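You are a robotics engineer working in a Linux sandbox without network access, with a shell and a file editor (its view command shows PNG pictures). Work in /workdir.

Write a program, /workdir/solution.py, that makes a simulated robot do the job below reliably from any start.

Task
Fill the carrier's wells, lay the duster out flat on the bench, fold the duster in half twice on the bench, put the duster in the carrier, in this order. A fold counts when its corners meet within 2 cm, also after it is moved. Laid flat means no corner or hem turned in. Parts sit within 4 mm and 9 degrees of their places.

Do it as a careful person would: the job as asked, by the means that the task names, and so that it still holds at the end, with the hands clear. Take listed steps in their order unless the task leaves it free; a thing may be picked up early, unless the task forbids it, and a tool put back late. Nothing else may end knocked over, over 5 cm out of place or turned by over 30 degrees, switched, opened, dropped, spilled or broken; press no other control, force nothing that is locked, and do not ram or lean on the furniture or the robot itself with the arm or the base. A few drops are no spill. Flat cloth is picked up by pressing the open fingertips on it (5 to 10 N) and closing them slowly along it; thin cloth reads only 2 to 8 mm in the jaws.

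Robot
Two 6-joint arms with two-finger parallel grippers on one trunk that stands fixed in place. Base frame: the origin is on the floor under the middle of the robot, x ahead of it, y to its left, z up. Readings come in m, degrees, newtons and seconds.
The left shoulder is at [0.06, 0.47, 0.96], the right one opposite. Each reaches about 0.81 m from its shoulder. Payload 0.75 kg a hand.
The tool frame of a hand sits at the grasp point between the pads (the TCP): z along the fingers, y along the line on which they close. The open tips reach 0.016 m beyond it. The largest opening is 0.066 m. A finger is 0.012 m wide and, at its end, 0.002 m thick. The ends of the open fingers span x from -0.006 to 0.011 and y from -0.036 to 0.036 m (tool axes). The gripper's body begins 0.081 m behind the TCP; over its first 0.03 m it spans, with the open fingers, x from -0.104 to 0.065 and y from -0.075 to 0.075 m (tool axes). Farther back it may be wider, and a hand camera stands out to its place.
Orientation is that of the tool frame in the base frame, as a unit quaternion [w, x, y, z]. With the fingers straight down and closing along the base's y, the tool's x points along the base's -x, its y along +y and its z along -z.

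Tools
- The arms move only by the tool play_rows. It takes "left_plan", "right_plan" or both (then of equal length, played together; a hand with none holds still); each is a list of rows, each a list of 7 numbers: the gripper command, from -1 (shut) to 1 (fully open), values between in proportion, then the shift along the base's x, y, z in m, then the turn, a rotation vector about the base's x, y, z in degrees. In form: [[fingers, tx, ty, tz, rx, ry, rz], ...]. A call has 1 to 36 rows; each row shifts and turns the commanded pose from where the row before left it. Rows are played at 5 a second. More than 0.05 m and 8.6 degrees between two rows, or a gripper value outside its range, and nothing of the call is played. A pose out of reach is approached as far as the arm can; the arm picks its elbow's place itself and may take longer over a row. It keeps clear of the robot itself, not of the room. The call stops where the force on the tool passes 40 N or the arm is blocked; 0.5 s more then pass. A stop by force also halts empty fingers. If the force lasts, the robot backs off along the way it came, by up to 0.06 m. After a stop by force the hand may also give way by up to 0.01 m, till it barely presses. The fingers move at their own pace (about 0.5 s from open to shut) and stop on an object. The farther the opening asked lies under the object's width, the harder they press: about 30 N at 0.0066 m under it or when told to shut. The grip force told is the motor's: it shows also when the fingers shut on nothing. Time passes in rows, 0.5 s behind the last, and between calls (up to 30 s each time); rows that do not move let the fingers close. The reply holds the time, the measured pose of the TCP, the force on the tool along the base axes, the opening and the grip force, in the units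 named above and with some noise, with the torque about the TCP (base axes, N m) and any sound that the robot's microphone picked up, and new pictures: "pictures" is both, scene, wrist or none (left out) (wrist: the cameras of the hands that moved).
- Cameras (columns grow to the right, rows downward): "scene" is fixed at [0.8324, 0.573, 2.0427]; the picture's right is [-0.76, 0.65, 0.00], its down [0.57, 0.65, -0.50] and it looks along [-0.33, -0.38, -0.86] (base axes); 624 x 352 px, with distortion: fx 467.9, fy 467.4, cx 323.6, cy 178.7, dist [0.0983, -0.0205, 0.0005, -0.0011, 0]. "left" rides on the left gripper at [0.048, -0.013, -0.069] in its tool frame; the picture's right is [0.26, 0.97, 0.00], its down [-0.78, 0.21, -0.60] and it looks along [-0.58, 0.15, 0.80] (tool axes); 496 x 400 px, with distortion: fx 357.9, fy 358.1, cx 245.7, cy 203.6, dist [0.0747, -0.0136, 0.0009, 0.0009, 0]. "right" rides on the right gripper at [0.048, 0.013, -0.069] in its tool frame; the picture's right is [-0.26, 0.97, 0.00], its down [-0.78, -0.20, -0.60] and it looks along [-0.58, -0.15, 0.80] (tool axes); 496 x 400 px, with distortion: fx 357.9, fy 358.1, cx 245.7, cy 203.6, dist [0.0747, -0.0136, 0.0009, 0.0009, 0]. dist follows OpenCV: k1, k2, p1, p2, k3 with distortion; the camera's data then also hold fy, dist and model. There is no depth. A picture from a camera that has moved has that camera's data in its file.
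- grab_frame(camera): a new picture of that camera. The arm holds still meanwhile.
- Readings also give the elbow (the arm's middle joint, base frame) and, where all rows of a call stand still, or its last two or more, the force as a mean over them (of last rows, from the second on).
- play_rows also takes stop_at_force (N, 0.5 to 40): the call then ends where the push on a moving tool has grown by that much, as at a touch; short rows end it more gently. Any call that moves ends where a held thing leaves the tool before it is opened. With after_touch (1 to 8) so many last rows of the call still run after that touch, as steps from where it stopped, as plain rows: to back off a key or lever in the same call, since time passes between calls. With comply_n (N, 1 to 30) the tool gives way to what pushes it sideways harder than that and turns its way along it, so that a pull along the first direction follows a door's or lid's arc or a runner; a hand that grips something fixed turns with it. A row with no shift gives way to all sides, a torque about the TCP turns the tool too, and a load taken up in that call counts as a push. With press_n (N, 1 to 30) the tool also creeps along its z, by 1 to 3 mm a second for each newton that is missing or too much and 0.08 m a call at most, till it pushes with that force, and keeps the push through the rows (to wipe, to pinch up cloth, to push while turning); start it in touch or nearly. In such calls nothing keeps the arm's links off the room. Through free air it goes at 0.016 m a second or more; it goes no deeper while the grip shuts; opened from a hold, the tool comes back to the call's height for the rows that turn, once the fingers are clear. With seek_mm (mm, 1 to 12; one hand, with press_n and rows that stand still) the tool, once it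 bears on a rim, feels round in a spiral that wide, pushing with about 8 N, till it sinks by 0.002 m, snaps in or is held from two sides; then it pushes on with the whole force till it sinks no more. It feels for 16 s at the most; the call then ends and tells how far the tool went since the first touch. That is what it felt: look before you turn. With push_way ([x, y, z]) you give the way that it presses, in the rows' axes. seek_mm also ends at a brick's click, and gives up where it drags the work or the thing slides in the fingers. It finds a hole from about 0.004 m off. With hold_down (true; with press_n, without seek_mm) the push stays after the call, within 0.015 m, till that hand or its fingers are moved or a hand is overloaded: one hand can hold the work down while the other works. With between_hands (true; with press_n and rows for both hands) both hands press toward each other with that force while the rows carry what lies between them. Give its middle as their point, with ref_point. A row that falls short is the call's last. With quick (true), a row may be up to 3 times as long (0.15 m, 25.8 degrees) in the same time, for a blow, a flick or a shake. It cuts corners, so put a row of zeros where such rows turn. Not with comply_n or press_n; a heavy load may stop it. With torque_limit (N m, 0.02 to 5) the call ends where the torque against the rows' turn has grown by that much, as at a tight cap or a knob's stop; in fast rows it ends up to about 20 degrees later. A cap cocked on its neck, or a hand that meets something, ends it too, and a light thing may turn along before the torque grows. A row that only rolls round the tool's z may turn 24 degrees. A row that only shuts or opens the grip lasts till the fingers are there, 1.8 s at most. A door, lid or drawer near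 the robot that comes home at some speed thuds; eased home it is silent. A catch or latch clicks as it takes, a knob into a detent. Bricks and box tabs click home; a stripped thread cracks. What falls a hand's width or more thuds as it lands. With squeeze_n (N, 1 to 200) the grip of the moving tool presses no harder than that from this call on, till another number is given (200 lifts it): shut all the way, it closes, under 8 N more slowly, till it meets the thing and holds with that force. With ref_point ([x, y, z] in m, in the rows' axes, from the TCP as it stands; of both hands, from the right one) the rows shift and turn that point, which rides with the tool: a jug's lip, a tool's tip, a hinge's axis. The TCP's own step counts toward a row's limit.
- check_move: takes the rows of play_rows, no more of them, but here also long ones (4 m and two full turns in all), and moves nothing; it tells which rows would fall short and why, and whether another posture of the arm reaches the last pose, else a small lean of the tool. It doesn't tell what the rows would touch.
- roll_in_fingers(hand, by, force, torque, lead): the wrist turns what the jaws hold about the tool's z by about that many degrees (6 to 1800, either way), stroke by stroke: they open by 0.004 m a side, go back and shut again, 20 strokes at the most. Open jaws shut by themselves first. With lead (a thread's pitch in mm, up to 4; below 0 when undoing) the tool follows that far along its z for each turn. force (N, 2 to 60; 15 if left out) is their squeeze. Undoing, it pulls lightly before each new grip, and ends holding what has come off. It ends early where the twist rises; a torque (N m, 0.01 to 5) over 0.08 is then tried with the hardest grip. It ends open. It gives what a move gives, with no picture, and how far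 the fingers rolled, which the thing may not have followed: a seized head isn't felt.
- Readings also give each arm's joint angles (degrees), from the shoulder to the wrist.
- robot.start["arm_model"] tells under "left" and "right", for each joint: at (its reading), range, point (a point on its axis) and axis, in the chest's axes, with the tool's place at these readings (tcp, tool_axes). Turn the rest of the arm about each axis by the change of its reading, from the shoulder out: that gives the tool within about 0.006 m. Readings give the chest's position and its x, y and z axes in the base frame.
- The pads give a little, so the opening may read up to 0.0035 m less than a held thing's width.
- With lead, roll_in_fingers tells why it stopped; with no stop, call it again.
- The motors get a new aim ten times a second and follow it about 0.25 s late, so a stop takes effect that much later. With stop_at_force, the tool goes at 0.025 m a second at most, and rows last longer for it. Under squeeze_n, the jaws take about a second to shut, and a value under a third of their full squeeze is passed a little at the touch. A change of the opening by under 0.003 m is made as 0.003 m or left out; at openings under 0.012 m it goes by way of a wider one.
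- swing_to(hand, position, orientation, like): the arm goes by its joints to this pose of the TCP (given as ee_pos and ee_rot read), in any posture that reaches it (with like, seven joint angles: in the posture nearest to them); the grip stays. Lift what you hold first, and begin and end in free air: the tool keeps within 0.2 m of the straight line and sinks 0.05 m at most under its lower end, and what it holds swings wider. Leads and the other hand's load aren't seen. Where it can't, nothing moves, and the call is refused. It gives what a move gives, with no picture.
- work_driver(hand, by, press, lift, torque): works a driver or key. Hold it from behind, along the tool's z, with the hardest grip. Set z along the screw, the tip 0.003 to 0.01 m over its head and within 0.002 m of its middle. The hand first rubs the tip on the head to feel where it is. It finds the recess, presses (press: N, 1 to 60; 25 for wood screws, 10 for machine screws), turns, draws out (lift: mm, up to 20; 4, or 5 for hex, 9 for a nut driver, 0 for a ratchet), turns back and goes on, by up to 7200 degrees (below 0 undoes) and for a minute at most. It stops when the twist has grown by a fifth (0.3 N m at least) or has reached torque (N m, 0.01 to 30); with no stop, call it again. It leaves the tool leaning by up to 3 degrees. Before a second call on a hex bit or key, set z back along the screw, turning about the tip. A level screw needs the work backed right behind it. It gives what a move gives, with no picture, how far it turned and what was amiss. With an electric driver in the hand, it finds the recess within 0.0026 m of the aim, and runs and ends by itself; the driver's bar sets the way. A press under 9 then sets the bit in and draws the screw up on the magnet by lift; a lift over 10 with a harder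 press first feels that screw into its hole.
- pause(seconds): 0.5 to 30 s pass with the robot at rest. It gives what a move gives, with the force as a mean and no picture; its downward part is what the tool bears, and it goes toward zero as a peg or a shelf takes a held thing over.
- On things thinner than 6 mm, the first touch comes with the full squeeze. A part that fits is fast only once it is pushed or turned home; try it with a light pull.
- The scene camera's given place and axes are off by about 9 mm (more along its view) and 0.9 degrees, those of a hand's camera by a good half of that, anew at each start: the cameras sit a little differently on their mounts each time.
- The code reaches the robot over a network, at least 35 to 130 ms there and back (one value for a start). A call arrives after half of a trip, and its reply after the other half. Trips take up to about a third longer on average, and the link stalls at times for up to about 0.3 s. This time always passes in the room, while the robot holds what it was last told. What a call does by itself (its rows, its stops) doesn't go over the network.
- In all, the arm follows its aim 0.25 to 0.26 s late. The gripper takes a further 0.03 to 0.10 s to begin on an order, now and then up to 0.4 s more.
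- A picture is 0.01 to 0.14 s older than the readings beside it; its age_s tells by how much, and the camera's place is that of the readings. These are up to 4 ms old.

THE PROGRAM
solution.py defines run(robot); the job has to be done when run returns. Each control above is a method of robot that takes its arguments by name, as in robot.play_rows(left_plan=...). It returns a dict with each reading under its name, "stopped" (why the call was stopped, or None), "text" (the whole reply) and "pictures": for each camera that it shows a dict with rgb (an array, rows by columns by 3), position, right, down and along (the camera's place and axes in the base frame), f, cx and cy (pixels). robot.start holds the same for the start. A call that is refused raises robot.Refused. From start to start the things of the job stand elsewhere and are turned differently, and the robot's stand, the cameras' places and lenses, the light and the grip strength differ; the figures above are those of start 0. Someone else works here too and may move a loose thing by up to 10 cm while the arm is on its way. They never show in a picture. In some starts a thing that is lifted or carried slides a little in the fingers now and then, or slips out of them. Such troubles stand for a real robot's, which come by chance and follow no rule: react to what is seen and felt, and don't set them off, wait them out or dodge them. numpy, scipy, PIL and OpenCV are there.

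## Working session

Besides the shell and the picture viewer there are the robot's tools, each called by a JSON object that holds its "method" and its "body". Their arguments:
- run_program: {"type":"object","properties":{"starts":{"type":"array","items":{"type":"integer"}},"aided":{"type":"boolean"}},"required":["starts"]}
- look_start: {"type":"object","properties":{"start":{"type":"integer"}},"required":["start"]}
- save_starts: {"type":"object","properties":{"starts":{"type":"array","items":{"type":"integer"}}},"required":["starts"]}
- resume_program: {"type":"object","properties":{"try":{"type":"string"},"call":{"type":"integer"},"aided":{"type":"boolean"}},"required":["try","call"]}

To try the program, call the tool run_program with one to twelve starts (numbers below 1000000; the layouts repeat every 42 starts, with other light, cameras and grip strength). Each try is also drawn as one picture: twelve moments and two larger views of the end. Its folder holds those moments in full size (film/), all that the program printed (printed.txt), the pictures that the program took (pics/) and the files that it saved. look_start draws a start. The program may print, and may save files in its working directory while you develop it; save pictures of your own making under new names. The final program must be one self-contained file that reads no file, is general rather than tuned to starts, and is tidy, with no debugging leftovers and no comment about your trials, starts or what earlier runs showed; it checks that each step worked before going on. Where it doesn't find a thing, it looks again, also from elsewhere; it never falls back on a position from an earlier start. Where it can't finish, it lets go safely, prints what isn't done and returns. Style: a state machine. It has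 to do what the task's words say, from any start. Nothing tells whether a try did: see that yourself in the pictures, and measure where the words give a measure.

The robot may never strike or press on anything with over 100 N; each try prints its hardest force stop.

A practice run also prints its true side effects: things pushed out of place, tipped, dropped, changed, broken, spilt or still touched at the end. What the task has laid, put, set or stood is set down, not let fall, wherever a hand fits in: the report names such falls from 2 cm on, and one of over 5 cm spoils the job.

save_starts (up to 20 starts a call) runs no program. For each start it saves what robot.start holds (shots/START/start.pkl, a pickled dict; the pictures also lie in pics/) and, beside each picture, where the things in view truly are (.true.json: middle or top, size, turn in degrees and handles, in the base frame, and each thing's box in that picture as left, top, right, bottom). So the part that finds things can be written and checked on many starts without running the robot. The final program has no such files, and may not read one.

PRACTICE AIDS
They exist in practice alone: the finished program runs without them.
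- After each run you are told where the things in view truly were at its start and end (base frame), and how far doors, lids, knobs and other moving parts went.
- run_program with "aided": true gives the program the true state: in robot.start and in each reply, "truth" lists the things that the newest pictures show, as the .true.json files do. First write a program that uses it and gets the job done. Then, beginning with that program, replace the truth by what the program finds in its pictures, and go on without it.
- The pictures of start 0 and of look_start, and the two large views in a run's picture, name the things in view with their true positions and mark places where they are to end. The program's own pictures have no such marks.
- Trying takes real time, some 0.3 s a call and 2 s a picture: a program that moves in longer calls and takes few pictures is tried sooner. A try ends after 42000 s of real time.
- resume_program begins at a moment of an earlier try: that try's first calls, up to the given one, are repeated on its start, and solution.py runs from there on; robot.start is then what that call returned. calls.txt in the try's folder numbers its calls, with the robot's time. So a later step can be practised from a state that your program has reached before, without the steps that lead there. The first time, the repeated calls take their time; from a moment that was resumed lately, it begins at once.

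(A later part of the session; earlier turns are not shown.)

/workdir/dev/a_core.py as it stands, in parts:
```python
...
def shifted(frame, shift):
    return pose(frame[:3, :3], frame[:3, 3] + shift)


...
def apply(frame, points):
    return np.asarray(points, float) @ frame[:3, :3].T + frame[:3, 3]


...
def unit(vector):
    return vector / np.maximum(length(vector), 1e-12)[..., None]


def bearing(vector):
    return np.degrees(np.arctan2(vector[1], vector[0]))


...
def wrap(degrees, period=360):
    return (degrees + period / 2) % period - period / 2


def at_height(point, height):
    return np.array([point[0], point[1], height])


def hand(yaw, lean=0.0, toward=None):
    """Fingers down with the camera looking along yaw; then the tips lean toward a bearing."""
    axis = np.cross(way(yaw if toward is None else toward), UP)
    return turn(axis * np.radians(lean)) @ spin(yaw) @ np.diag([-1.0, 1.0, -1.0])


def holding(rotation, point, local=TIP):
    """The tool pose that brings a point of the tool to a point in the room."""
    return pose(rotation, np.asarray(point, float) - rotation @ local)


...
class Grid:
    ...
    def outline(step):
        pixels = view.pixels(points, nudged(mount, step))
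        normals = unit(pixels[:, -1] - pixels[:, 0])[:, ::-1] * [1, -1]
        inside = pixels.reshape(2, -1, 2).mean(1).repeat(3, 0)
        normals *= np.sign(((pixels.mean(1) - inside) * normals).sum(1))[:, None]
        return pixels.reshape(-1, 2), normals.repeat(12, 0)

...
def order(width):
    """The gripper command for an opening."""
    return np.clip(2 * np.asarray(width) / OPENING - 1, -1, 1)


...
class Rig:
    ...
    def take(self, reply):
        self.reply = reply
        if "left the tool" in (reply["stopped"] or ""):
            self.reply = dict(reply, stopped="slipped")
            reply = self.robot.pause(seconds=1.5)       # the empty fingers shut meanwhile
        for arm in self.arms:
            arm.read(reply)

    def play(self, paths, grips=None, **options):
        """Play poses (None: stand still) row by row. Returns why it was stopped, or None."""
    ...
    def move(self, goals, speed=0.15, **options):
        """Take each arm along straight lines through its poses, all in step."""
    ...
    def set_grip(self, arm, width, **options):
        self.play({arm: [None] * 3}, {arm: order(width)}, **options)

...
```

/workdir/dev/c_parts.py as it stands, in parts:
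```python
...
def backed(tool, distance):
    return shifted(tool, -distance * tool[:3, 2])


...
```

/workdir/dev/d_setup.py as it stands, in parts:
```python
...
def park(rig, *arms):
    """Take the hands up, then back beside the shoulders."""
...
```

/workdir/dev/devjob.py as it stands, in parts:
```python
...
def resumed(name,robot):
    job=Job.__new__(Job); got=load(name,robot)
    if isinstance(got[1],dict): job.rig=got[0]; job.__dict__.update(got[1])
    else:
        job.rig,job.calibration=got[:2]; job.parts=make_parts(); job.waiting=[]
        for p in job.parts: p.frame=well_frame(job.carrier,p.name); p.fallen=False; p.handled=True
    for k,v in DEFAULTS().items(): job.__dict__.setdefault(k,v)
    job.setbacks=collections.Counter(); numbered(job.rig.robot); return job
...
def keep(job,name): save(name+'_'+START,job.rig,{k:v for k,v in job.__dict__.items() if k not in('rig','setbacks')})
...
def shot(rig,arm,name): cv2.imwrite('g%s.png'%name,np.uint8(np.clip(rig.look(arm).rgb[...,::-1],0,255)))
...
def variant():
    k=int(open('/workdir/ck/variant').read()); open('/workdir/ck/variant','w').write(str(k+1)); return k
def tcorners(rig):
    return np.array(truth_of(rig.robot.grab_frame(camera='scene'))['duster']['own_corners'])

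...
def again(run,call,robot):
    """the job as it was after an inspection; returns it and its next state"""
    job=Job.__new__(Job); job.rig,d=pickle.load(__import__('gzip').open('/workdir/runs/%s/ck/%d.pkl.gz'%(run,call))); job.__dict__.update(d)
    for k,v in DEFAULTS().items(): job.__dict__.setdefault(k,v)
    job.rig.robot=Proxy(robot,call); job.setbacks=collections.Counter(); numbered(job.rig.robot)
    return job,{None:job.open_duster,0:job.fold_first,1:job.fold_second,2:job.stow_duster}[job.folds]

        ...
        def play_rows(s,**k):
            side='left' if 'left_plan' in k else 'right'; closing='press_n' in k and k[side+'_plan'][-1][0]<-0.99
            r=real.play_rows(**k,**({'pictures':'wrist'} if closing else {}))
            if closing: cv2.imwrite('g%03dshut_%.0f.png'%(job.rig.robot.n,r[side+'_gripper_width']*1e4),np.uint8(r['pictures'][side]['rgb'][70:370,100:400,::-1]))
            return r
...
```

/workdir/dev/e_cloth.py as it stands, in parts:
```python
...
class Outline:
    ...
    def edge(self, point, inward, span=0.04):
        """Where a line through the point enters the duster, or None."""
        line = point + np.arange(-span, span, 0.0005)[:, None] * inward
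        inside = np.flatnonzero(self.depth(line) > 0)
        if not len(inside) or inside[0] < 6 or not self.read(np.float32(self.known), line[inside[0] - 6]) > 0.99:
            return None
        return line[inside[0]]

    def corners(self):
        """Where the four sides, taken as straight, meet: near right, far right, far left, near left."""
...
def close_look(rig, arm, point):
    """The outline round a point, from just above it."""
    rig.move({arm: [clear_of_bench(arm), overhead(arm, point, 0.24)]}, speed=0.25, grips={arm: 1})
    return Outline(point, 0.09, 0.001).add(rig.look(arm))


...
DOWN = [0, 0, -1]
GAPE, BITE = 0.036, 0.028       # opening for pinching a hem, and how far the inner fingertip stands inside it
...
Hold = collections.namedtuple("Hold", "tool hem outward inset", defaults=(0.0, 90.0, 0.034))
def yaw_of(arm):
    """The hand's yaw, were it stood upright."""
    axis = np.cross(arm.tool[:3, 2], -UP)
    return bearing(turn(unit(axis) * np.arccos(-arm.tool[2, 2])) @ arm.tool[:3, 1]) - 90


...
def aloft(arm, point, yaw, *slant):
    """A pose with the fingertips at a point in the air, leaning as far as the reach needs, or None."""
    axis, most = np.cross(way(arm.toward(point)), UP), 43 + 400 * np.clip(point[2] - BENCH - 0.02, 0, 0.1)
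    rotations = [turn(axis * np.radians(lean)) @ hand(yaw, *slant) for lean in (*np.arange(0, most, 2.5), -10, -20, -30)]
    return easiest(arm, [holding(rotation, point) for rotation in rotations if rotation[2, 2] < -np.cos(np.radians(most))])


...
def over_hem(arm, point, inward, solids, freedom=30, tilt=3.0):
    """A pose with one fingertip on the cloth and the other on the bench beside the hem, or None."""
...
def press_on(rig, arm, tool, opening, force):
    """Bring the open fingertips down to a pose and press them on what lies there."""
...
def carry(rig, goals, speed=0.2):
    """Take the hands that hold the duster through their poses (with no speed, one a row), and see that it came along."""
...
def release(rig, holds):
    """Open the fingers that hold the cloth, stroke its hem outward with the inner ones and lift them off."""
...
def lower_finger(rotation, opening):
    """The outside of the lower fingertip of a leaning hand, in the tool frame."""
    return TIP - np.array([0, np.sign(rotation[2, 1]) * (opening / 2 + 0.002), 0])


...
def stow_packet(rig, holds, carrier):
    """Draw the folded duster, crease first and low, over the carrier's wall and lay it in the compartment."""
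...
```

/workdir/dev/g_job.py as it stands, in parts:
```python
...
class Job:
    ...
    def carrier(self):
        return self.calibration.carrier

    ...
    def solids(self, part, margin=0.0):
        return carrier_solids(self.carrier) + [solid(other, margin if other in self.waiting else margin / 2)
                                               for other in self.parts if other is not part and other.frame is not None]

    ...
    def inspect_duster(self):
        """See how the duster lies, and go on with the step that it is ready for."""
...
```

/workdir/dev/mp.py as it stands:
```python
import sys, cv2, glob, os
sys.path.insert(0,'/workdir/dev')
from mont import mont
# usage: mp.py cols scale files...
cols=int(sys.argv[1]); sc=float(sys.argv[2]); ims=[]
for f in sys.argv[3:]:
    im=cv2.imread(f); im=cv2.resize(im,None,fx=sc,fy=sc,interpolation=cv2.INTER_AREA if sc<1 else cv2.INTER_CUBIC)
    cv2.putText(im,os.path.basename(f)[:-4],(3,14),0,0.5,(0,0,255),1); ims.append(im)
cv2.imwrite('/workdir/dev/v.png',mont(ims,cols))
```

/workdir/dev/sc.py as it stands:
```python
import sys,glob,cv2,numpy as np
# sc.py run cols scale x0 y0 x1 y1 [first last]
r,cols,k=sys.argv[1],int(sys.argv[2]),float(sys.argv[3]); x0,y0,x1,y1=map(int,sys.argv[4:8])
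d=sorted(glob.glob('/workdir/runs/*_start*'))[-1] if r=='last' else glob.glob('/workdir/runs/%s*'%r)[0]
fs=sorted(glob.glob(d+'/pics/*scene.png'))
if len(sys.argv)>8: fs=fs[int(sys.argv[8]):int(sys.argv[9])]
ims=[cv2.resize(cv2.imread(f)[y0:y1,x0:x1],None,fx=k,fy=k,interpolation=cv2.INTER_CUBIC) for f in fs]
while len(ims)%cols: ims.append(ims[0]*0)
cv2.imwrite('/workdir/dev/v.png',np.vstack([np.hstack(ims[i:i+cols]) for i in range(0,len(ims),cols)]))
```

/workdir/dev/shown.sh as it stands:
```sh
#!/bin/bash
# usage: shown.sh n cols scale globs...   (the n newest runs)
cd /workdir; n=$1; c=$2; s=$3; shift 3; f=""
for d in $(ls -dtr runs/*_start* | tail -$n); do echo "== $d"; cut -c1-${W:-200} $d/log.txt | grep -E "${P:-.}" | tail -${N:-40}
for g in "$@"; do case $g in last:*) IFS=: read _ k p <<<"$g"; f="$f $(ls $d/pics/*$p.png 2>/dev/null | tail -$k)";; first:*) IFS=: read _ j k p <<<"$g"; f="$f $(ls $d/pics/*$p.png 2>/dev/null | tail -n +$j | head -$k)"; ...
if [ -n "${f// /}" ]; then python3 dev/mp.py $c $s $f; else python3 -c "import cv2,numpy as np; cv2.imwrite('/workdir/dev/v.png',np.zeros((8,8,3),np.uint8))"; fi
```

```bash
cd /workdir && P='^[0-9]+ +([^c ]|c[^a])' W=185 N=60 dev/shown.sh 1 5 0.8 'top_*.png' 'near_*hem.png' 'g*.png'; cp dev/v.png dev/v2.png; python3 dev/sc.py last 5 1.6 200 90 430 270
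```

```text
== runs/105_start13
506 start [ 332 -530  259] [253 242 367] w 65.9 65.6 | [285 277   2] [284 278  10] [283 267  17] [282 277   1]
513 patted [ 332 -530  259] [301 271  50] w 65.9 14.2 | [285 277   2] [283 279   8] [281 268  15] [282 277   1]
524    PACKET r t=850 tip [0.36  0.131 0.751] lean 48 str 0.88 F [4.8 6.1 0.3] w 3.0  
525    PACKET r t=852 tip [0.358 0.119 0.766] lean 47 str 0.86 F [ 4.5  5.8 -4.3] w 2.2  
527 taken [358 119  26] [329 527 255] w 2.2 65.9 | [288 288   2] [288 287   9] [284 268  11] [286 288   1]
529 LEG [361  91  47] | [293 253   2] [293 252   9] [288 233  11] [290 252   1]
531 LEG [ 404 -115  100] | [324   4   2] [324   3   9] [320 -18  11] [321   3   1]
533 LEG [ 405 -291   92] | [ 323 -185   21] [ 327 -185   28] [ 319 -205   19] [ 321 -185   20]
535 LEG [ 410 -311   61] | [ 323 -185   21] [ 327 -185   27] [ 319 -205   19] [ 321 -185   19]
537 LEG [ 411 -337   34] | [ 324 -185   12] [ 326 -185   17] [ 318 -208   15] [ 322 -185   11]
539 LEG [ 407 -341   20] | [ 324 -187    7] [ 325 -187   13] [ 315 -209   14] [ 321 -186    5]
542 stowed [ 411 -353  148] [329 527 255] w 30.2 65.9 | [ 324 -185    7] [ 326 -186   13] [ 315 -208   14] [ 321 -185    5]
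544    SHAPE area 0.0297 sides [173. 168. 174. 174.] corners [-5. -6. -1. -9.] strays [-3. -2. -2. -8.] [2. 4. 3. 3.] at [ 0.3237 -0.3524]
544    TRUE open 0.26 top 0.769 pairs(01 12 23 30 02 13) [ 6. 25. 25.  4. 26.  9.] z [ 7. 13. 14.  5.]
544 IN [-0.0869 -0.0595  0.0857 -0.0668  0.0952  0.1007 -0.0785  0.1146]
```

View /workdir/dev/v2.png

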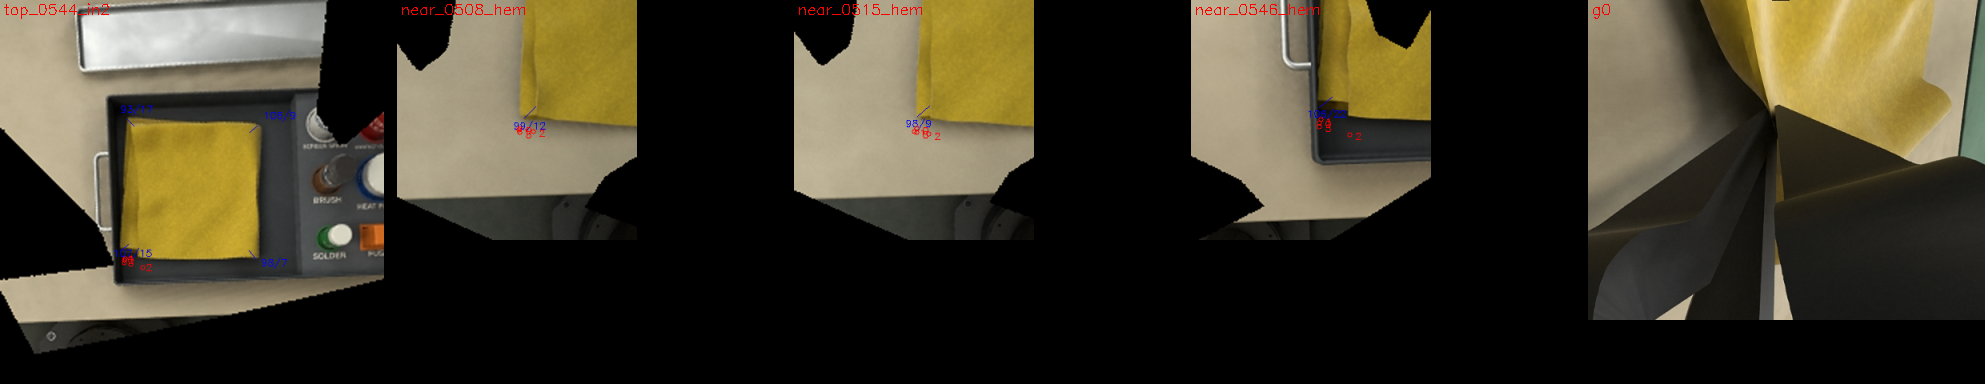

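View /workdir/dev/v.png

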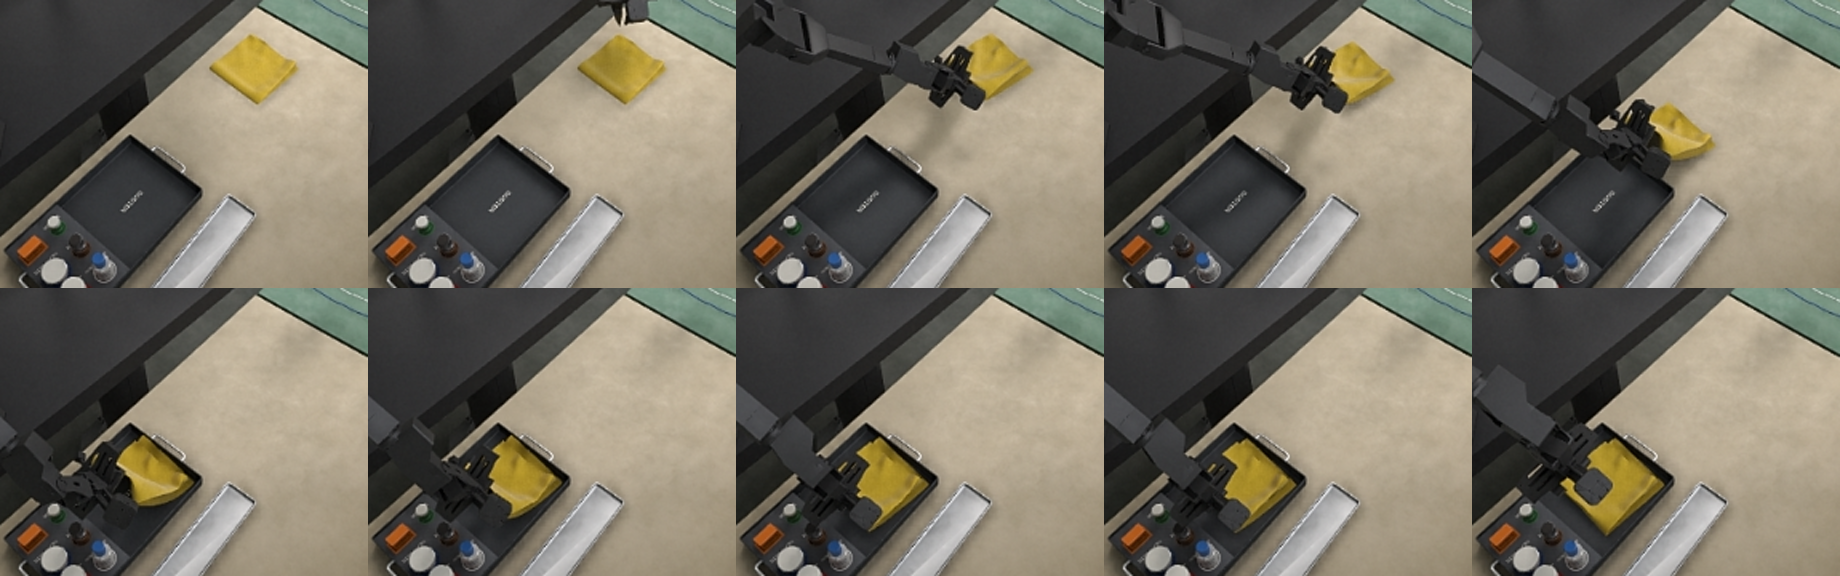

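```bash
cd /workdir; cat > dev/x_pack.py <<'E'
from x_fold import *
def rel(rig,say,arm):
    c=tcorners(rig); print(say,'w %.1f'%(arm.width*1e3),((arm.tip-UP*BENCH)*1e3).round(),((c[3]-UP*BENCH)*1e3).round(),'rel',*((c[:3]-c[3])*1e3).round().astype(int))
def trial(job,k,arm,tl=0,follow=1.0,force=7,bite=0.028,gape=0.04,share=0.5):
    rig=job.rig; q=job.outline.corners(); inward=np.cross(UP,unit(q[1]-q[0])); p=q[0]+share*(q[1]-q[0])+getattr(job,'moved',0)
    crease=close_look(rig,arm,p).edge(p,inward)
    tool=over_hem(arm,crease+(bite-gape/2-(BITE-GAPE/2))*inward,inward,job.solids(None),20,tl); closing=unit(at_height(tool[:3,1],0))
    press_on(rig,arm,tool,gape,force); print('TRIAL',k,tl,follow,force,bite,gape,'lean %.0f yaw %.0f'%(np.degrees(np.arccos(-tool[2,2])),bearing(closing)-bearing(inward)),crease); rel(rig,' pressed',arm)
    widths=np.r_[np.arange(gape-0.005,0.006,-0.005),0,0]; steps=-follow*np.diff(np.r_[gape,np.maximum(widths,0.004)])/2
    rig.take(rig.robot.play_rows(**{arm.side+'_plan':[[float(order(w)),*map(float,s*closing),0,0,0] for w,s in zip(widths,steps)]},press_n=force,push_way=DOWN)); arm.grip=-1.0
    rel(rig,' shut',arm); shot(rig,arm,'%02da'%k); T=arm.tool; yaw=yaw_of(arm); tip=at_height(arm.tip,BENCH)
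    rig.move({arm:[aloft(arm,tip+UP*z-d*inward,yaw) for z,d in ((0.03,0),(0.09,0.01))]},speed=0.08); rel(rig,' up',arm); shot(rig,arm,'%02db'%k)
    rig.move({arm:[aloft(arm,tip+UP*z-0.04*inward,yaw,20,bearing(inward)) for z in (0.05,0.016)]},speed=0.08); job.moved=getattr(job,'moved',0)-0.04*inward
    release(rig,{arm:Hold(T,outward=-90)}); rel(rig,' off',arm)
E
cat > solution.py <<'E'
import sys; sys.path.insert(0,'/workdir/dev')
from x_pack import *
@guarded
def run(robot):
    job,st=again('104_start13',505,robot); rig=job.rig; L,R=rig.arms; rel(rig,'start',L); park(rig,L)
    trial(job,0,R,tl=2); trial(job,1,R,tl=2,share=0.4); trial(job,2,R,tl=6,share=0.6); job.expected=job.expected+job.moved; job.inspect_duster()
E
```

```text
(no output)
```

{"method": "resume_program", "body": {"try": "104_start13", "call": 505, "aided": true}}

```text
start 13: the program ran to its end; ended at 851 s after 23 calls; force stops 0; side effects: none; picture: runs/106_start13/film.png
truly, at the start (base frame, m): screen spray middle [0.601, -0.429, 0.796], turned -87.0 degrees; contact cleaner middle [0.593, -0.299, 0.791], turned -87.0 degrees; dusting brush middle [0.585, -0.174, 0.784], turned -87.0 degrees; heat paste middle [0.605, -0.494, 0.767], turned -87.0 degrees; solder dispenser middle [0.597, -0.364, 0.775], turned -87.0 degrees; fuse pack middle [0.589, -0.234, 0.77], turned -87.0 degrees; duster middle [0.482, 0.097, 0.761], its own corners [[0.456, 0.102, 0.741], [0.404, 0.032, 0.761], [0.609, 0.074, 0.741], [0.515, 0.204, 0.742]], 24% lying open; bench top [0.582, -0.272, 0.74], turned -88.0 degrees; carrier top [0.395, -0.292, 0.744], turned -88.0 degrees; house-call carrier middle [0.397, -0.357, 0.757], turned -88.0 degrees; long steel tray middle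 [0.595, -0.334, 0.746], turned -87.0 degrees
truly, at the end (base frame, m): screen spray middle [0.473, -0.434, 0.796], turned -135.0 degrees; contact cleaner middle [0.475, -0.498, 0.791], turned -103.0 degrees; dusting brush middle [0.404, -0.436, 0.784], turned -144.0 degrees; heat paste middle [0.407, -0.499, 0.767], turned 175.0 degrees; solder dispenser middle [0.335, -0.439, 0.775], turned -95.0 degrees; fuse pack middle [0.336, -0.502, 0.77], turned -88.0 degrees; duster middle [0.354, 0.201, 0.744], its own corners [[0.285, 0.288, 0.743], [0.283, 0.288, 0.75], [0.275, 0.271, 0.754], [0.282, 0.288, 0.741]], 27% lying open; bench top [0.582, -0.272, 0.74], turned -88.0 degrees; carrier top [0.396, -0.292, 0.744], turned -88.0 degrees; blue plug middle [0.29, 0.505, 0.746], turned -88.0 degrees; white plug middle [0.285, 0.56, 0.746], turned -88.0 degrees; yellow plug middle [0.292, 0.615, 0.746], turned -88.0 degrees; blue lead middle [0.421, 0.507, 0.743]; white lead middle [0.419, 0.562, 0.743]; yellow lead middle [0.417, 0.618, 0.743]; blue plug middle [0.552, 0.513, 0.746], turned -88.0 degrees
528 CRASH 2); trial(job,1,R,tl=2,share=0.4); trial(job,2,R,tl=6,share=0.6); job.expected=job.expected+job.moved; job.inspect_duster() | File "/workdir/dev/x_pack.py", line 7, in trial | tool=over_hem(arm,crease+(bite-gape/2-(BITE-GAPE/2))*inward,inward,job.solids(None),20,tl); closing=unit(at_height(tool[:3,1],0)) | ~~~~~~^~~~~~~~~~~~~~~~~~~~~~~~~~~~~~~~~~~ | TypeError: unsupported operand type(s) for +: 'NoneType' and 'float'
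```

```bash
cd /workdir && P='^[0-9]+ +([^c ]|c[^a])' W=185 N=60 dev/shown.sh 1 4 0.7 'g*.png' 'top_*.png'
```

```text
== runs/106_start13
506 start w 65.6 [253. 242. 367.] [282. 277.   1.] rel [3 0 1] [2 1 9] [  1 -10  16]
513 TRIAL 0 2 1.0 7 0.028 0.04 lean 40 yaw 20 [0.369  0.1054 0.74  ]
514  pressed w 39.8 [366. 119.   8.] [282. 278.   1.] rel [3 1 1] [2 2 9] [ 1 -9 17]
516  shut w 2.2 [366. 135.   8.] [280. 281.   1.] rel [3 0 2] [1 0 8] [ -6 -17  12]
518    STOP row 7 (right hand): the held thing left the tool; the commanded pose is now the
520  up w 0.5 [359. 130.  41.] [282. 288.   1.] rel [3 0 2] [1 0 9] [ -7 -17  13]
526  off w 65.9 [381.  52. 120.] [282. 288.   1.] rel [3 0 2] [1 0 9] [ -7 -17  13]
```

View /workdir/dev/v.png

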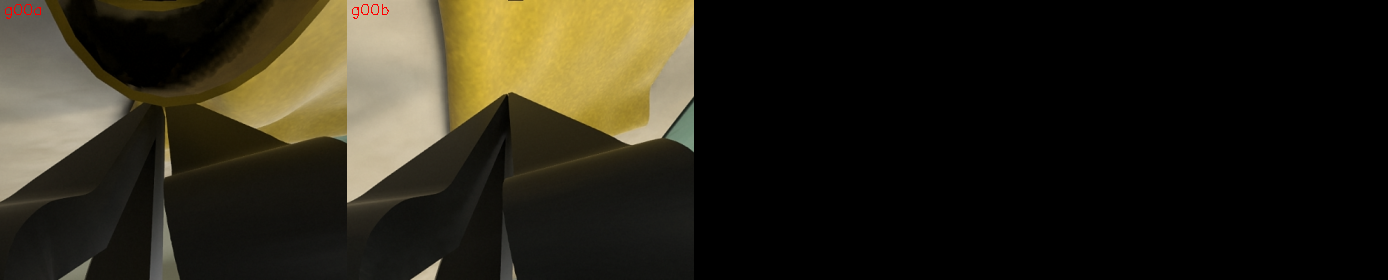

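```bash
cd /workdir; cat >> dev/x_pack.py <<'E'
def pinned(job,k,pin=0.042,deep=0.022,back=0.004,lean=50,opening=0.04,share=0.5,wide=0.05,force=6):
    rig=job.rig; L,arm=rig.arms; q=job.outline.corners(); inward=np.cross(UP,unit(q[1]-q[0])); p=q[0]+share*(q[1]-q[0])+getattr(job,'moved',0)
    crease=close_look(rig,arm,p).edge(p,inward); print('TRIAL',k,pin,deep,back,crease)
    rot=hand(bearing(inward)-90,lean,bearing(inward))
    def at(inset,height,width=opening): return holding(rot,crease+inset*inward+UP*height,lower_finger(rot,width))
    rig.move({arm:at(-0.06,0.06)},grips={arm:order(opening)})
    press_on(rig,L,holding(hand(bearing(-inward),44),crease+pin*inward),wide,force); rel(rig,' pinned',L)
    rig.move({arm:[at(-0.015,0.03),at(-0.015,0.009)]},speed=0.08); rig.play({arm:[None]*6},press_n=3,push_way=DOWN)
    height=apply(arm.tool,lower_finger(rot,opening))[2]-BENCH
    rig.move({arm:at(deep,height)},speed=0.04); rel(rig,' under',arm); shot(rig,arm,'%02da'%k); print(L.force,arm.force,(apply(arm.tool,lower_finger(rot,opening))-crease)*1e3)
    widths=np.r_[np.arange(opening-0.007,0.006,-0.007),0,0]
    rig.play({arm:[at(deep-back*np.clip((0.025-w)/0.015,0,1),height+0.001,max(w,0.006)) for w in widths]},{arm:order(widths)}); rel(rig,' shut',arm); shot(rig,arm,'%02db'%k)
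    rig.move({L:shifted(L.tool,UP*0.03+0.01*inward)},speed=0.08); rig.move({L:backed(L.tool,0.1)}); park(rig,L); rel(rig,' free',arm)
    job.holds[arm]=Hold(arm.tool,wrap(bearing(inward)-yaw_of(arm)))
    rig.move({arm:shifted(arm.tool,UP*0.02-0.01*inward)},speed=0.06); rel(rig,' up',arm)
E
cat > solution.py <<'E'
import sys; sys.path.insert(0,'/workdir/dev')
from x_pack import *
@guarded
def run(robot):
    job,st=again('104_start13',505,robot); rig=job.rig; L,R=rig.arms; rel(rig,'start',L); park(rig,L)
    pinned(job,0); stow_packet(rig,job.holds,job.carrier); rel(rig,'stowed',R)
E
```

```text
(no output)
```

{"method": "resume_program", "body": {"try": "104_start13", "call": 505, "aided": true}}

```text
start 13: the program ran to its end; ended at 869 s after 30 calls; force stops 0; side effects: none; picture: runs/107_start13/film.png
truly, at the start (base frame, m): screen spray middle [0.601, -0.429, 0.796], turned -87.0 degrees; contact cleaner middle [0.593, -0.299, 0.791], turned -87.0 degrees; dusting brush middle [0.585, -0.174, 0.784], turned -87.0 degrees; heat paste middle [0.605, -0.494, 0.767], turned -87.0 degrees; solder dispenser middle [0.597, -0.364, 0.775], turned -87.0 degrees; fuse pack middle [0.589, -0.234, 0.77], turned -87.0 degrees; duster middle [0.482, 0.097, 0.761], its own corners [[0.456, 0.102, 0.741], [0.404, 0.032, 0.761], [0.609, 0.074, 0.741], [0.515, 0.204, 0.742]], 24% lying open; bench top [0.582, -0.272, 0.74], turned -88.0 degrees; carrier top [0.395, -0.292, 0.744], turned -88.0 degrees; house-call carrier middle [0.397, -0.357, 0.757], turned -88.0 degrees; long steel tray middle [0.595, -0.334, 0.746], turned -87.0 degrees
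truly, at the end (base frame, m): screen spray middle [0.473, -0.434, 0.796], turned -135.0 degrees; contact cleaner middle [0.475, -0.498, 0.791], turned -103.0 degrees; dusting brush middle [0.404, -0.436, 0.784], turned -144.0 degrees; heat paste middle [0.407, -0.499, 0.767], turned 175.0 degrees; solder dispenser middle [0.335, -0.439, 0.775], turned -95.0 degrees; fuse pack middle [0.336, -0.502, 0.77], turned -88.0 degrees; duster middle [0.395, -0.285, 0.749], its own corners [[0.311, -0.212, 0.747], [0.311, -0.215, 0.752], [0.307, -0.231, 0.758], [0.311, -0.205, 0.745]], 26% lying open; bench top [0.582, -0.272, 0.74], turned -88.0 degrees; house-call carrier middle [0.398, -0.357, 0.757], turned -88.0 degrees; long steel tray middle [0.595, -0.334, 0.746], turned -86.0 degrees; blue plug middle [0.29, 0.505, 0.746], turned -88.0 degrees; white plug middle [0.285, 0.56, 0.746], turned -88.0 degrees; yellow plug middle [0.292, 0.615, 0.746], turned -88.0 degrees; white lead middle [0.419, 0.562, 0.743]; blue lead middle [0.421, 0.507, 0.743]; yellow lead middle [0.417, 0.618, 0.743]
```

```bash
cd /workdir && P='^[0-9]+ +([^c ]|c[^a])' W=185 N=60 dev/shown.sh 1 4 0.7 'g*.png' 'first:3:2:scene'
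```

```text
== runs/107_start13
506 start w 65.6 [253. 242. 367.] [282. 277.   1.] rel [3 0 1] [2 1 9] [  1 -10  16]
509 TRIAL 0 0.042 0.022 0.004 [0.369  0.1054 0.74  ]
515  pinned w 49.6 [374. 147.   9.] [282. 275.   1.] rel [4 1 1] [2 2 9] [ 2 -9 16]
519  under w 39.8 [378. 134.  21.] [282. 275.   1.] rel [4 0 1] [2 1 9] [  1 -10  16]
520 [-3.64  2.43  7.69] [-3.65 -8.32  6.24] [ 8.8056 15.7068  4.0392]
522  shut w 4.6 [364. 131.  11.] [284. 275.   1.] rel [3 0 1] [2 1 8] [  1 -10  14]
527  free w 4.5 [365. 131.  11.] [284. 275.   1.] rel [3 0 1] [1 0 8] [  0 -11  14]
529  up w 4.5 [362. 119.  26.] [280. 261.   1.] rel [2 0 2] [ 1 -1  8] [ -2 -14  14]
535 stowed w 29.6 [ 413. -353.  146.] [ 311. -205.    5.] rel [ 0 -7  2] [  0 -10   7] [ -4 -26  13]
```

View /workdir/dev/v.png

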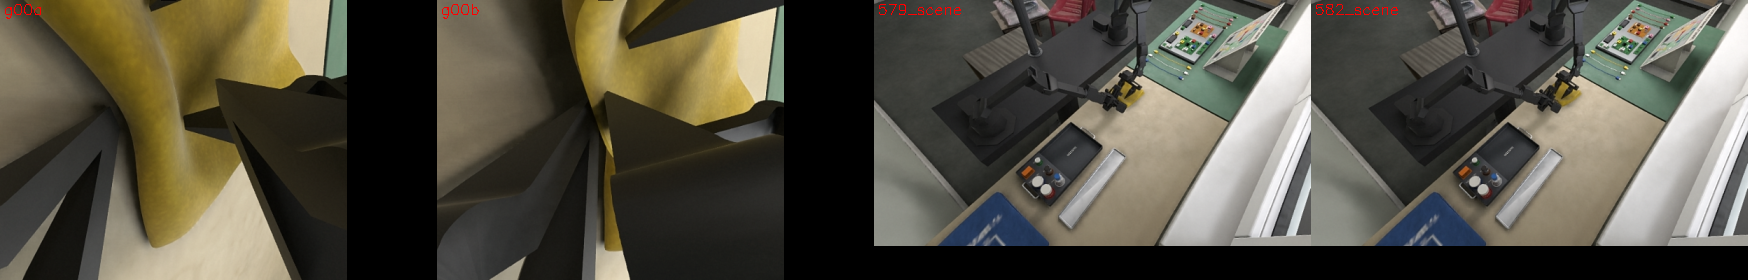

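```bash
cd /workdir; cat > solution.py <<'E'
import sys; sys.path.insert(0,'/workdir/dev')
from x_pack import *
@guarded
def run(robot):
    job,st=again('104_start13',505,robot); rig=job.rig; L,R=rig.arms; park(rig,L)
    pinned(job,0); keep(job,'taken'); behind=bearing(job.carrier[:3,1]); hem=job.holds[R].hem
    carry(rig,{R:[shifted(R.tool,UP*0.02-0.03*job.carrier[:3,1])]},speed=0.08); rel(rig,'leg',R)
    for y,z,lean in ((0.17,0.09,48),(0.07,0.09,45),(0.0,0.09,40),(-0.022,0.06,25),(-0.047,0.035,12),(-0.052,0.018,10)):
        carry(rig,{R:[aloft(R,apply(job.carrier,(0,COMPARTMENT[1]+y,z)),behind-hem,lean,behind)]},speed=0.07); rel(rig,'leg',R)
    shot(rig,R,'1'); rig.set_grip(R,0.03); rel(rig,'open',R); shot(rig,R,'2')
    rig.move({R:aloft(R,apply(job.carrier,(0,COMPARTMENT[1]-0.062,0.15)),behind-hem,5,behind)},speed=0.08); rel(rig,'off',R)
E
```

```text
(no output)
```

{"method": "resume_program", "body": {"try": "104_start13", "call": 505, "aided": true}}

```text
start 13: the program ran to its end; ended at 875 s after 43 calls; force stops 0; side effects: none; picture: runs/108_start13/film.png
truly, at the start (base frame, m): screen spray middle [0.601, -0.429, 0.796], turned -87.0 degrees; contact cleaner middle [0.593, -0.299, 0.791], turned -87.0 degrees; dusting brush middle [0.585, -0.174, 0.784], turned -87.0 degrees; heat paste middle [0.605, -0.494, 0.767], turned -87.0 degrees; solder dispenser middle [0.597, -0.364, 0.775], turned -87.0 degrees; fuse pack middle [0.589, -0.234, 0.77], turned -87.0 degrees; duster middle [0.482, 0.097, 0.761], its own corners [[0.456, 0.102, 0.741], [0.404, 0.032, 0.761], [0.609, 0.074, 0.741], [0.515, 0.204, 0.742]], 24% lying open; bench top [0.582, -0.272, 0.74], turned -88.0 degrees; carrier top [0.395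, -0.292, 0.744], turned -88.0 degrees; house-call carrier middle [0.397, -0.357, 0.757], turned -88.0 degrees; long steel tray middle [0.595, -0.334, 0.746], turned -87.0 degrees
truly, at the end (base frame, m): screen spray middle [0.473, -0.434, 0.796], turned -135.0 degrees; contact cleaner middle [0.475, -0.498, 0.791], turned -103.0 degrees; dusting brush middle [0.404, -0.436, 0.784], turned -144.0 degrees; heat paste middle [0.407, -0.499, 0.767], turned 175.0 degrees; solder dispenser middle [0.335, -0.439, 0.775], turned -95.0 degrees; fuse pack middle [0.336, -0.502, 0.77], turned -88.0 degrees; duster middle [0.393, -0.288, 0.749], its own corners [[0.31, -0.213, 0.747], [0.308, -0.217, 0.752], [0.303, -0.236, 0.756], [0.309, -0.206, 0.745]], 27% lying open; bench top [0.582, -0.272, 0.74], turned -88.0 degrees; house-call carrier middle [0.398, -0.357, 0.757], turned -88.0 degrees; long steel tray middle [0.595, -0.334, 0.746], turned -86.0 degrees; blue plug middle [0.29, 0.505, 0.746], turned -88.0 degrees; white plug middle [0.285, 0.56, 0.746], turned -88.0 degrees; yellow plug middle [0.292, 0.615, 0.746], turned -88.0 degrees; white lead middle [0.419, 0.562, 0.743]; blue lead middle [0.421, 0.507, 0.743]; yellow lead middle [0.417, 0.618, 0.743]
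528 CHECKPOINT taken_13 try 108_start13 call 528
```

```bash
cd /workdir && P='^[0-9]+ +([^c ]|c[^a])' W=185 N=60 dev/shown.sh 1 4 0.7;  python3 dev/sc.py last 5 1.7 200 90 420 270 4 14
```

```text
== runs/108_start13
508 TRIAL 0 0.042 0.022 0.004 [0.369  0.1054 0.74  ]
514  pinned w 49.6 [374. 146.   8.] [282. 275.   1.] rel [4 0 1] [2 1 9] [  2 -10  16]
518  under w 39.8 [378. 135.  21.] [283. 275.   1.] rel [3 0 1] [1 1 9] [  1 -10  16]
519 [-3.24  2.81  7.95] [-2.98 -7.8   5.85] [ 8.2755 15.4482  3.8895]
521  shut w 4.8 [364. 132.  11.] [285. 275.   1.] rel [3 0 1] [2 1 8] [  0 -10  15]
526  free w 4.8 [365. 131.  10.] [285. 275.   1.] rel [3 0 1] [1 0 8] [ -1 -11  14]
528  up w 4.6 [362. 120.  27.] [280. 262.   1.] rel [3 0 1] [ 1 -1  8] [ -2 -14  14]
528 CHECKPOINT taken_13 528
530 leg w 4.6 [363.  91.  49.] [276. 220.   1.] rel [3 0 1] [ 1 -1  8] [ -1 -14  14]
532 leg w 4.6 [ 405. -115.   99.] [306. -44.   1.] rel [3 1 1] [2 0 4] [  1 -13   8]
534 leg w 4.6 [ 407. -220.   93.] [ 309. -118.    1.] rel [ 0 -4  2] [ 0 -4  3] [ -4 -18  13]
536 leg w 4.5 [ 408. -292.   89.] [ 305. -211.    5.] rel [ 1 -7  2] [  0 -10   5] [ -3 -29  10]
538 leg w 4.2 [ 409. -311.   62.] [ 305. -211.    5.] rel [ 1 -7  2] [  0 -11   7] [ -3 -30  11]
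540 leg w 3.8 [ 409. -336.   34.] [ 307. -210.    5.] rel [ 1 -7  2] [ -1 -11   7] [ -5 -31  11]
542 leg w 3.8 [ 408. -342.   19.] [ 309. -210.    5.] rel [ 1 -7  2] [ -1 -11   7] [ -6 -30  11]
545 open w 29.8 [ 408. -343.   18.] [ 309. -207.    5.] rel [ 1 -7  2] [ -1 -10   7] [ -6 -30  11]
548 off w 29.8 [ 413. -351.  148.] [ 309. -206.    5.] rel [ 1 -7  2] [ -1 -11   7] [ -6 -30  11]
```

View /workdir/dev/v.png

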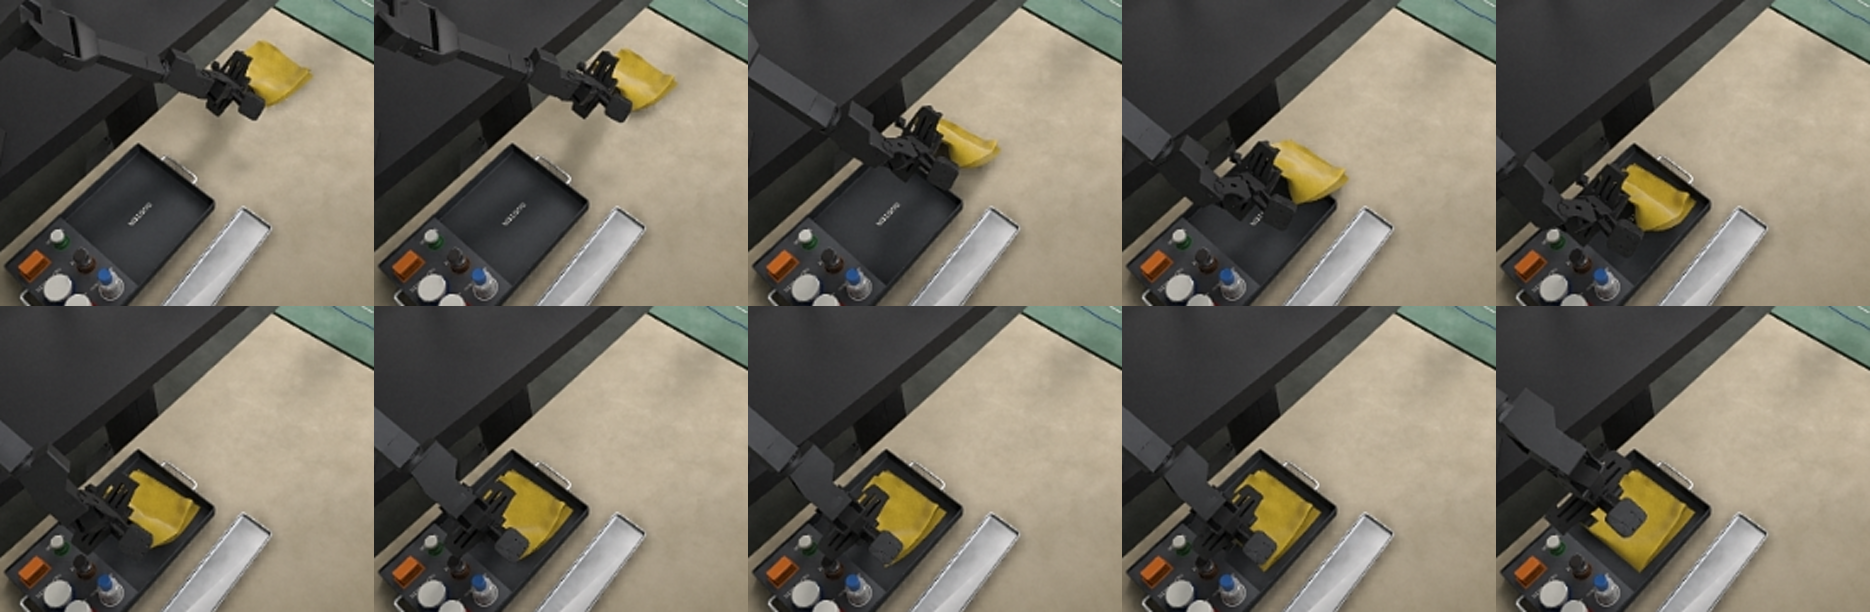

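```bash
cd /workdir; cat > solution.py <<'E'
import sys; sys.path.insert(0,'/workdir/dev')
from x_pack import *
@guarded
def run(robot):
    job=resumed('taken_13',robot); rig=job.rig; L,R=rig.arms; behind=bearing(job.carrier[:3,1]); hem=job.holds[R].hem
    carry(rig,{R:[shifted(R.tool,UP*0.02-0.03*job.carrier[:3,1])]},speed=0.08); rel(rig,'leg',R)
    for y,z,lean in ((0.2,0.185,48),(0.03,0.185,48),(0.025,0.13,48),(0.005,0.095,45),(-0.022,0.06,30),(-0.047,0.035,15),(-0.052,0.018,10)):
        carry(rig,{R:[aloft(R,apply(job.carrier,(0,COMPARTMENT[1]+y,z)),behind-hem,lean,behind)]},speed=0.07); rel(rig,'leg',R)
    rig.set_grip(R,0.03); rel(rig,'open',R)
    rig.move({R:aloft(R,apply(job.carrier,(0,COMPARTMENT[1]-0.062,0.15)),behind-hem,5,behind)},speed=0.08); rel(rig,'off',R)
E
```

```text
(no output)
```

{"method": "resume_program", "body": {"try": "108_start13", "call": 528, "aided": true}}

```text
start 13: the program ran to its end; ended at 876 s after 20 calls; force stops 0; side effects: none; picture: runs/109_start13/film.png
truly, at the start (base frame, m): screen spray middle [0.601, -0.429, 0.796], turned -87.0 degrees; contact cleaner middle [0.593, -0.299, 0.791], turned -87.0 degrees; dusting brush middle [0.585, -0.174, 0.784], turned -87.0 degrees; heat paste middle [0.605, -0.494, 0.767], turned -87.0 degrees; solder dispenser middle [0.597, -0.364, 0.775], turned -87.0 degrees; fuse pack middle [0.589, -0.234, 0.77], turned -87.0 degrees; duster middle [0.482, 0.097, 0.761], its own corners [[0.456, 0.102, 0.741], [0.404, 0.032, 0.761], [0.609, 0.074, 0.741], [0.515, 0.204, 0.742]], 24% lying open; bench top [0.582, -0.272, 0.74], turned -88.0 degrees; carrier top [0.395, -0.292, 0.744], turned -88.0 degrees; house-call carrier middle [0.397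, -0.357, 0.757], turned -88.0 degrees; long steel tray middle [0.595, -0.334, 0.746], turned -87.0 degrees
truly, at the end (base frame, m): screen spray middle [0.473, -0.434, 0.796], turned -135.0 degrees; contact cleaner middle [0.475, -0.498, 0.791], turned -103.0 degrees; dusting brush middle [0.404, -0.436, 0.784], turned -144.0 degrees; heat paste middle [0.407, -0.499, 0.767], turned 175.0 degrees; solder dispenser middle [0.335, -0.439, 0.775], turned -95.0 degrees; fuse pack middle [0.336, -0.502, 0.77], turned -88.0 degrees; duster middle [0.404, -0.299, 0.757], its own corners [[0.327, -0.254, 0.745], [0.329, -0.239, 0.745], [0.319, -0.229, 0.746], [0.363, -0.268, 0.745]], 23% lying open; bench top [0.582, -0.272, 0.74], turned -88.0 degrees; carrier top [0.396, -0.292, 0.744], turned -88.0 degrees; house-call carrier middle [0.398, -0.357, 0.757], turned -88.0 degrees; long steel tray middle [0.595, -0.334, 0.746], turned -86.0 degrees; blue plug middle [0.29, 0.505, 0.746], turned -88.0 degrees; white plug middle [0.285, 0.56, 0.746], turned -88.0 degrees; yellow plug middle [0.292, 0.615, 0.746], turned -88.0 degrees; white lead middle [0.419, 0.562, 0.743]; blue lead middle [0.421, 0.507, 0.743]
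```

```bash
cd /workdir && P='^[0-9]+ +([^c ]|c[^a])' W=185 N=60 dev/shown.sh 1 4 0.7;  python3 dev/sc.py last 5 1.7 200 90 420 270 1 11
```

```text
== runs/109_start13
530 leg w 4.6 [363.  92.  49.] [276. 220.   1.] rel [3 0 1] [ 1 -1  8] [ -1 -14  14]
532 leg w 4.6 [403. -85. 192.] [332. -88.  36.] rel [-10   8  14] [-10  13  22] [-24  28  47]
534 leg w 4.6 [ 408. -259.  193.] [ 336. -266.   38.] rel [-11   9  14] [-11  14  22] [-25  32  47]
536 leg w 4.6 [ 405. -267.  126.] [ 351. -255.    5.] rel [-28 -11   0] [-28   5   1] [-40  11  10]
538 leg w 4.6 [ 409. -286.   96.] [ 365. -269.    5.] rel [-39   6   0] [-39  21   0] [-40  39   0]
540 leg w 4.2 [ 410. -311.   60.] [ 365. -270.    5.] rel [-38  10   0] [-37  25   0] [-51  27   0]
542 leg w 3.8 [ 410. -337.   37.] [ 363. -270.    5.] rel [-37  11   0] [-35  26   0] [-47  33   0]
544 leg w 3.8 [ 410. -341.   19.] [ 363. -270.    5.] rel [-37  11   0] [-35  26   0] [-46  35   0]
546 open w 29.9 [ 411. -342.   18.] [ 363. -268.    5.] rel [-36  14   0] [-34  29   0] [-45  39   1]
548 off w 29.9 [ 409. -351.  147.] [ 363. -268.    5.] rel [-36  14   0] [-34  29   0] [-44  39   1]
```

View /workdir/dev/v.png

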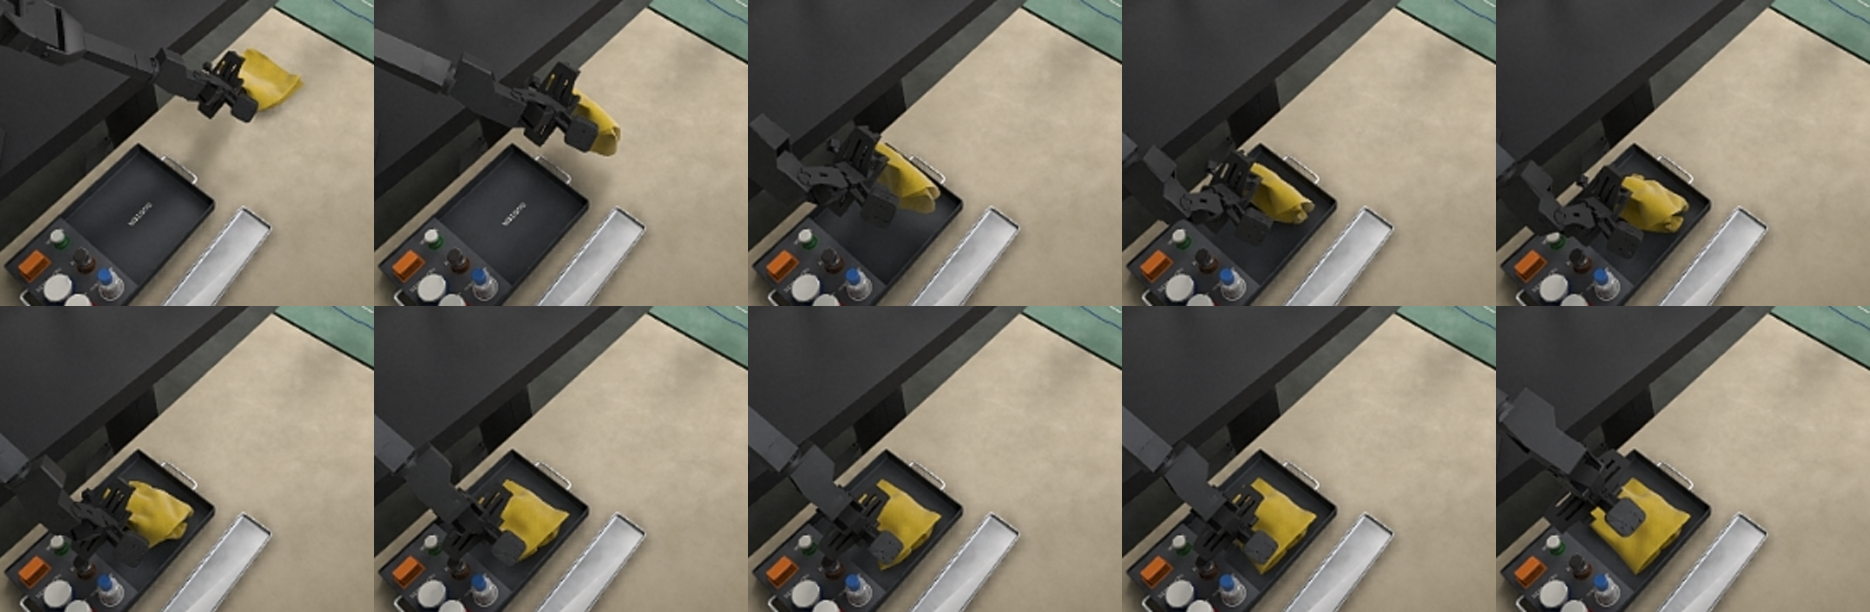

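```bash
cd /workdir; echo 0 > ck/variant; cat > solution.py <<'E'
import sys; sys.path.insert(0,'/workdir/dev')
from x_pack import *
V=[((0.19,0.062,58),(0.09,0.06,50),(0.03,0.045,28),(-0.02,0.035,15),(-0.055,0.03,5),(-0.06,0.018,3)),
   ((0.19,0.062,58),(0.11,0.06,50),(0.07,0.035,30),(0.02,0.02,25),(-0.02,0.018,15),(-0.05,0.018,3))]
@guarded
def run(robot):
    job=resumed('taken_13',robot); rig=job.rig; L,R=rig.arms; behind=bearing(job.carrier[:3,1]); hem=job.holds[R].hem
    carry(rig,{R:[shifted(R.tool,UP*0.02-0.03*job.carrier[:3,1])]},speed=0.08); rel(rig,'leg',R)
    for y,z,lean in V[variant()]:
        carry(rig,{R:[aloft(R,apply(job.carrier,(0,COMPARTMENT[1]+y,z)),behind-hem,lean,behind)]},speed=0.07); rel(rig,'leg',R)
    rig.set_grip(R,0.03); rel(rig,'open',R)
    rig.move({R:aloft(R,apply(job.carrier,(0,COMPARTMENT[1]-0.062,0.15)),behind-hem,5,behind)},speed=0.08); rel(rig,'off',R)
E
```

```text
(no output)
```

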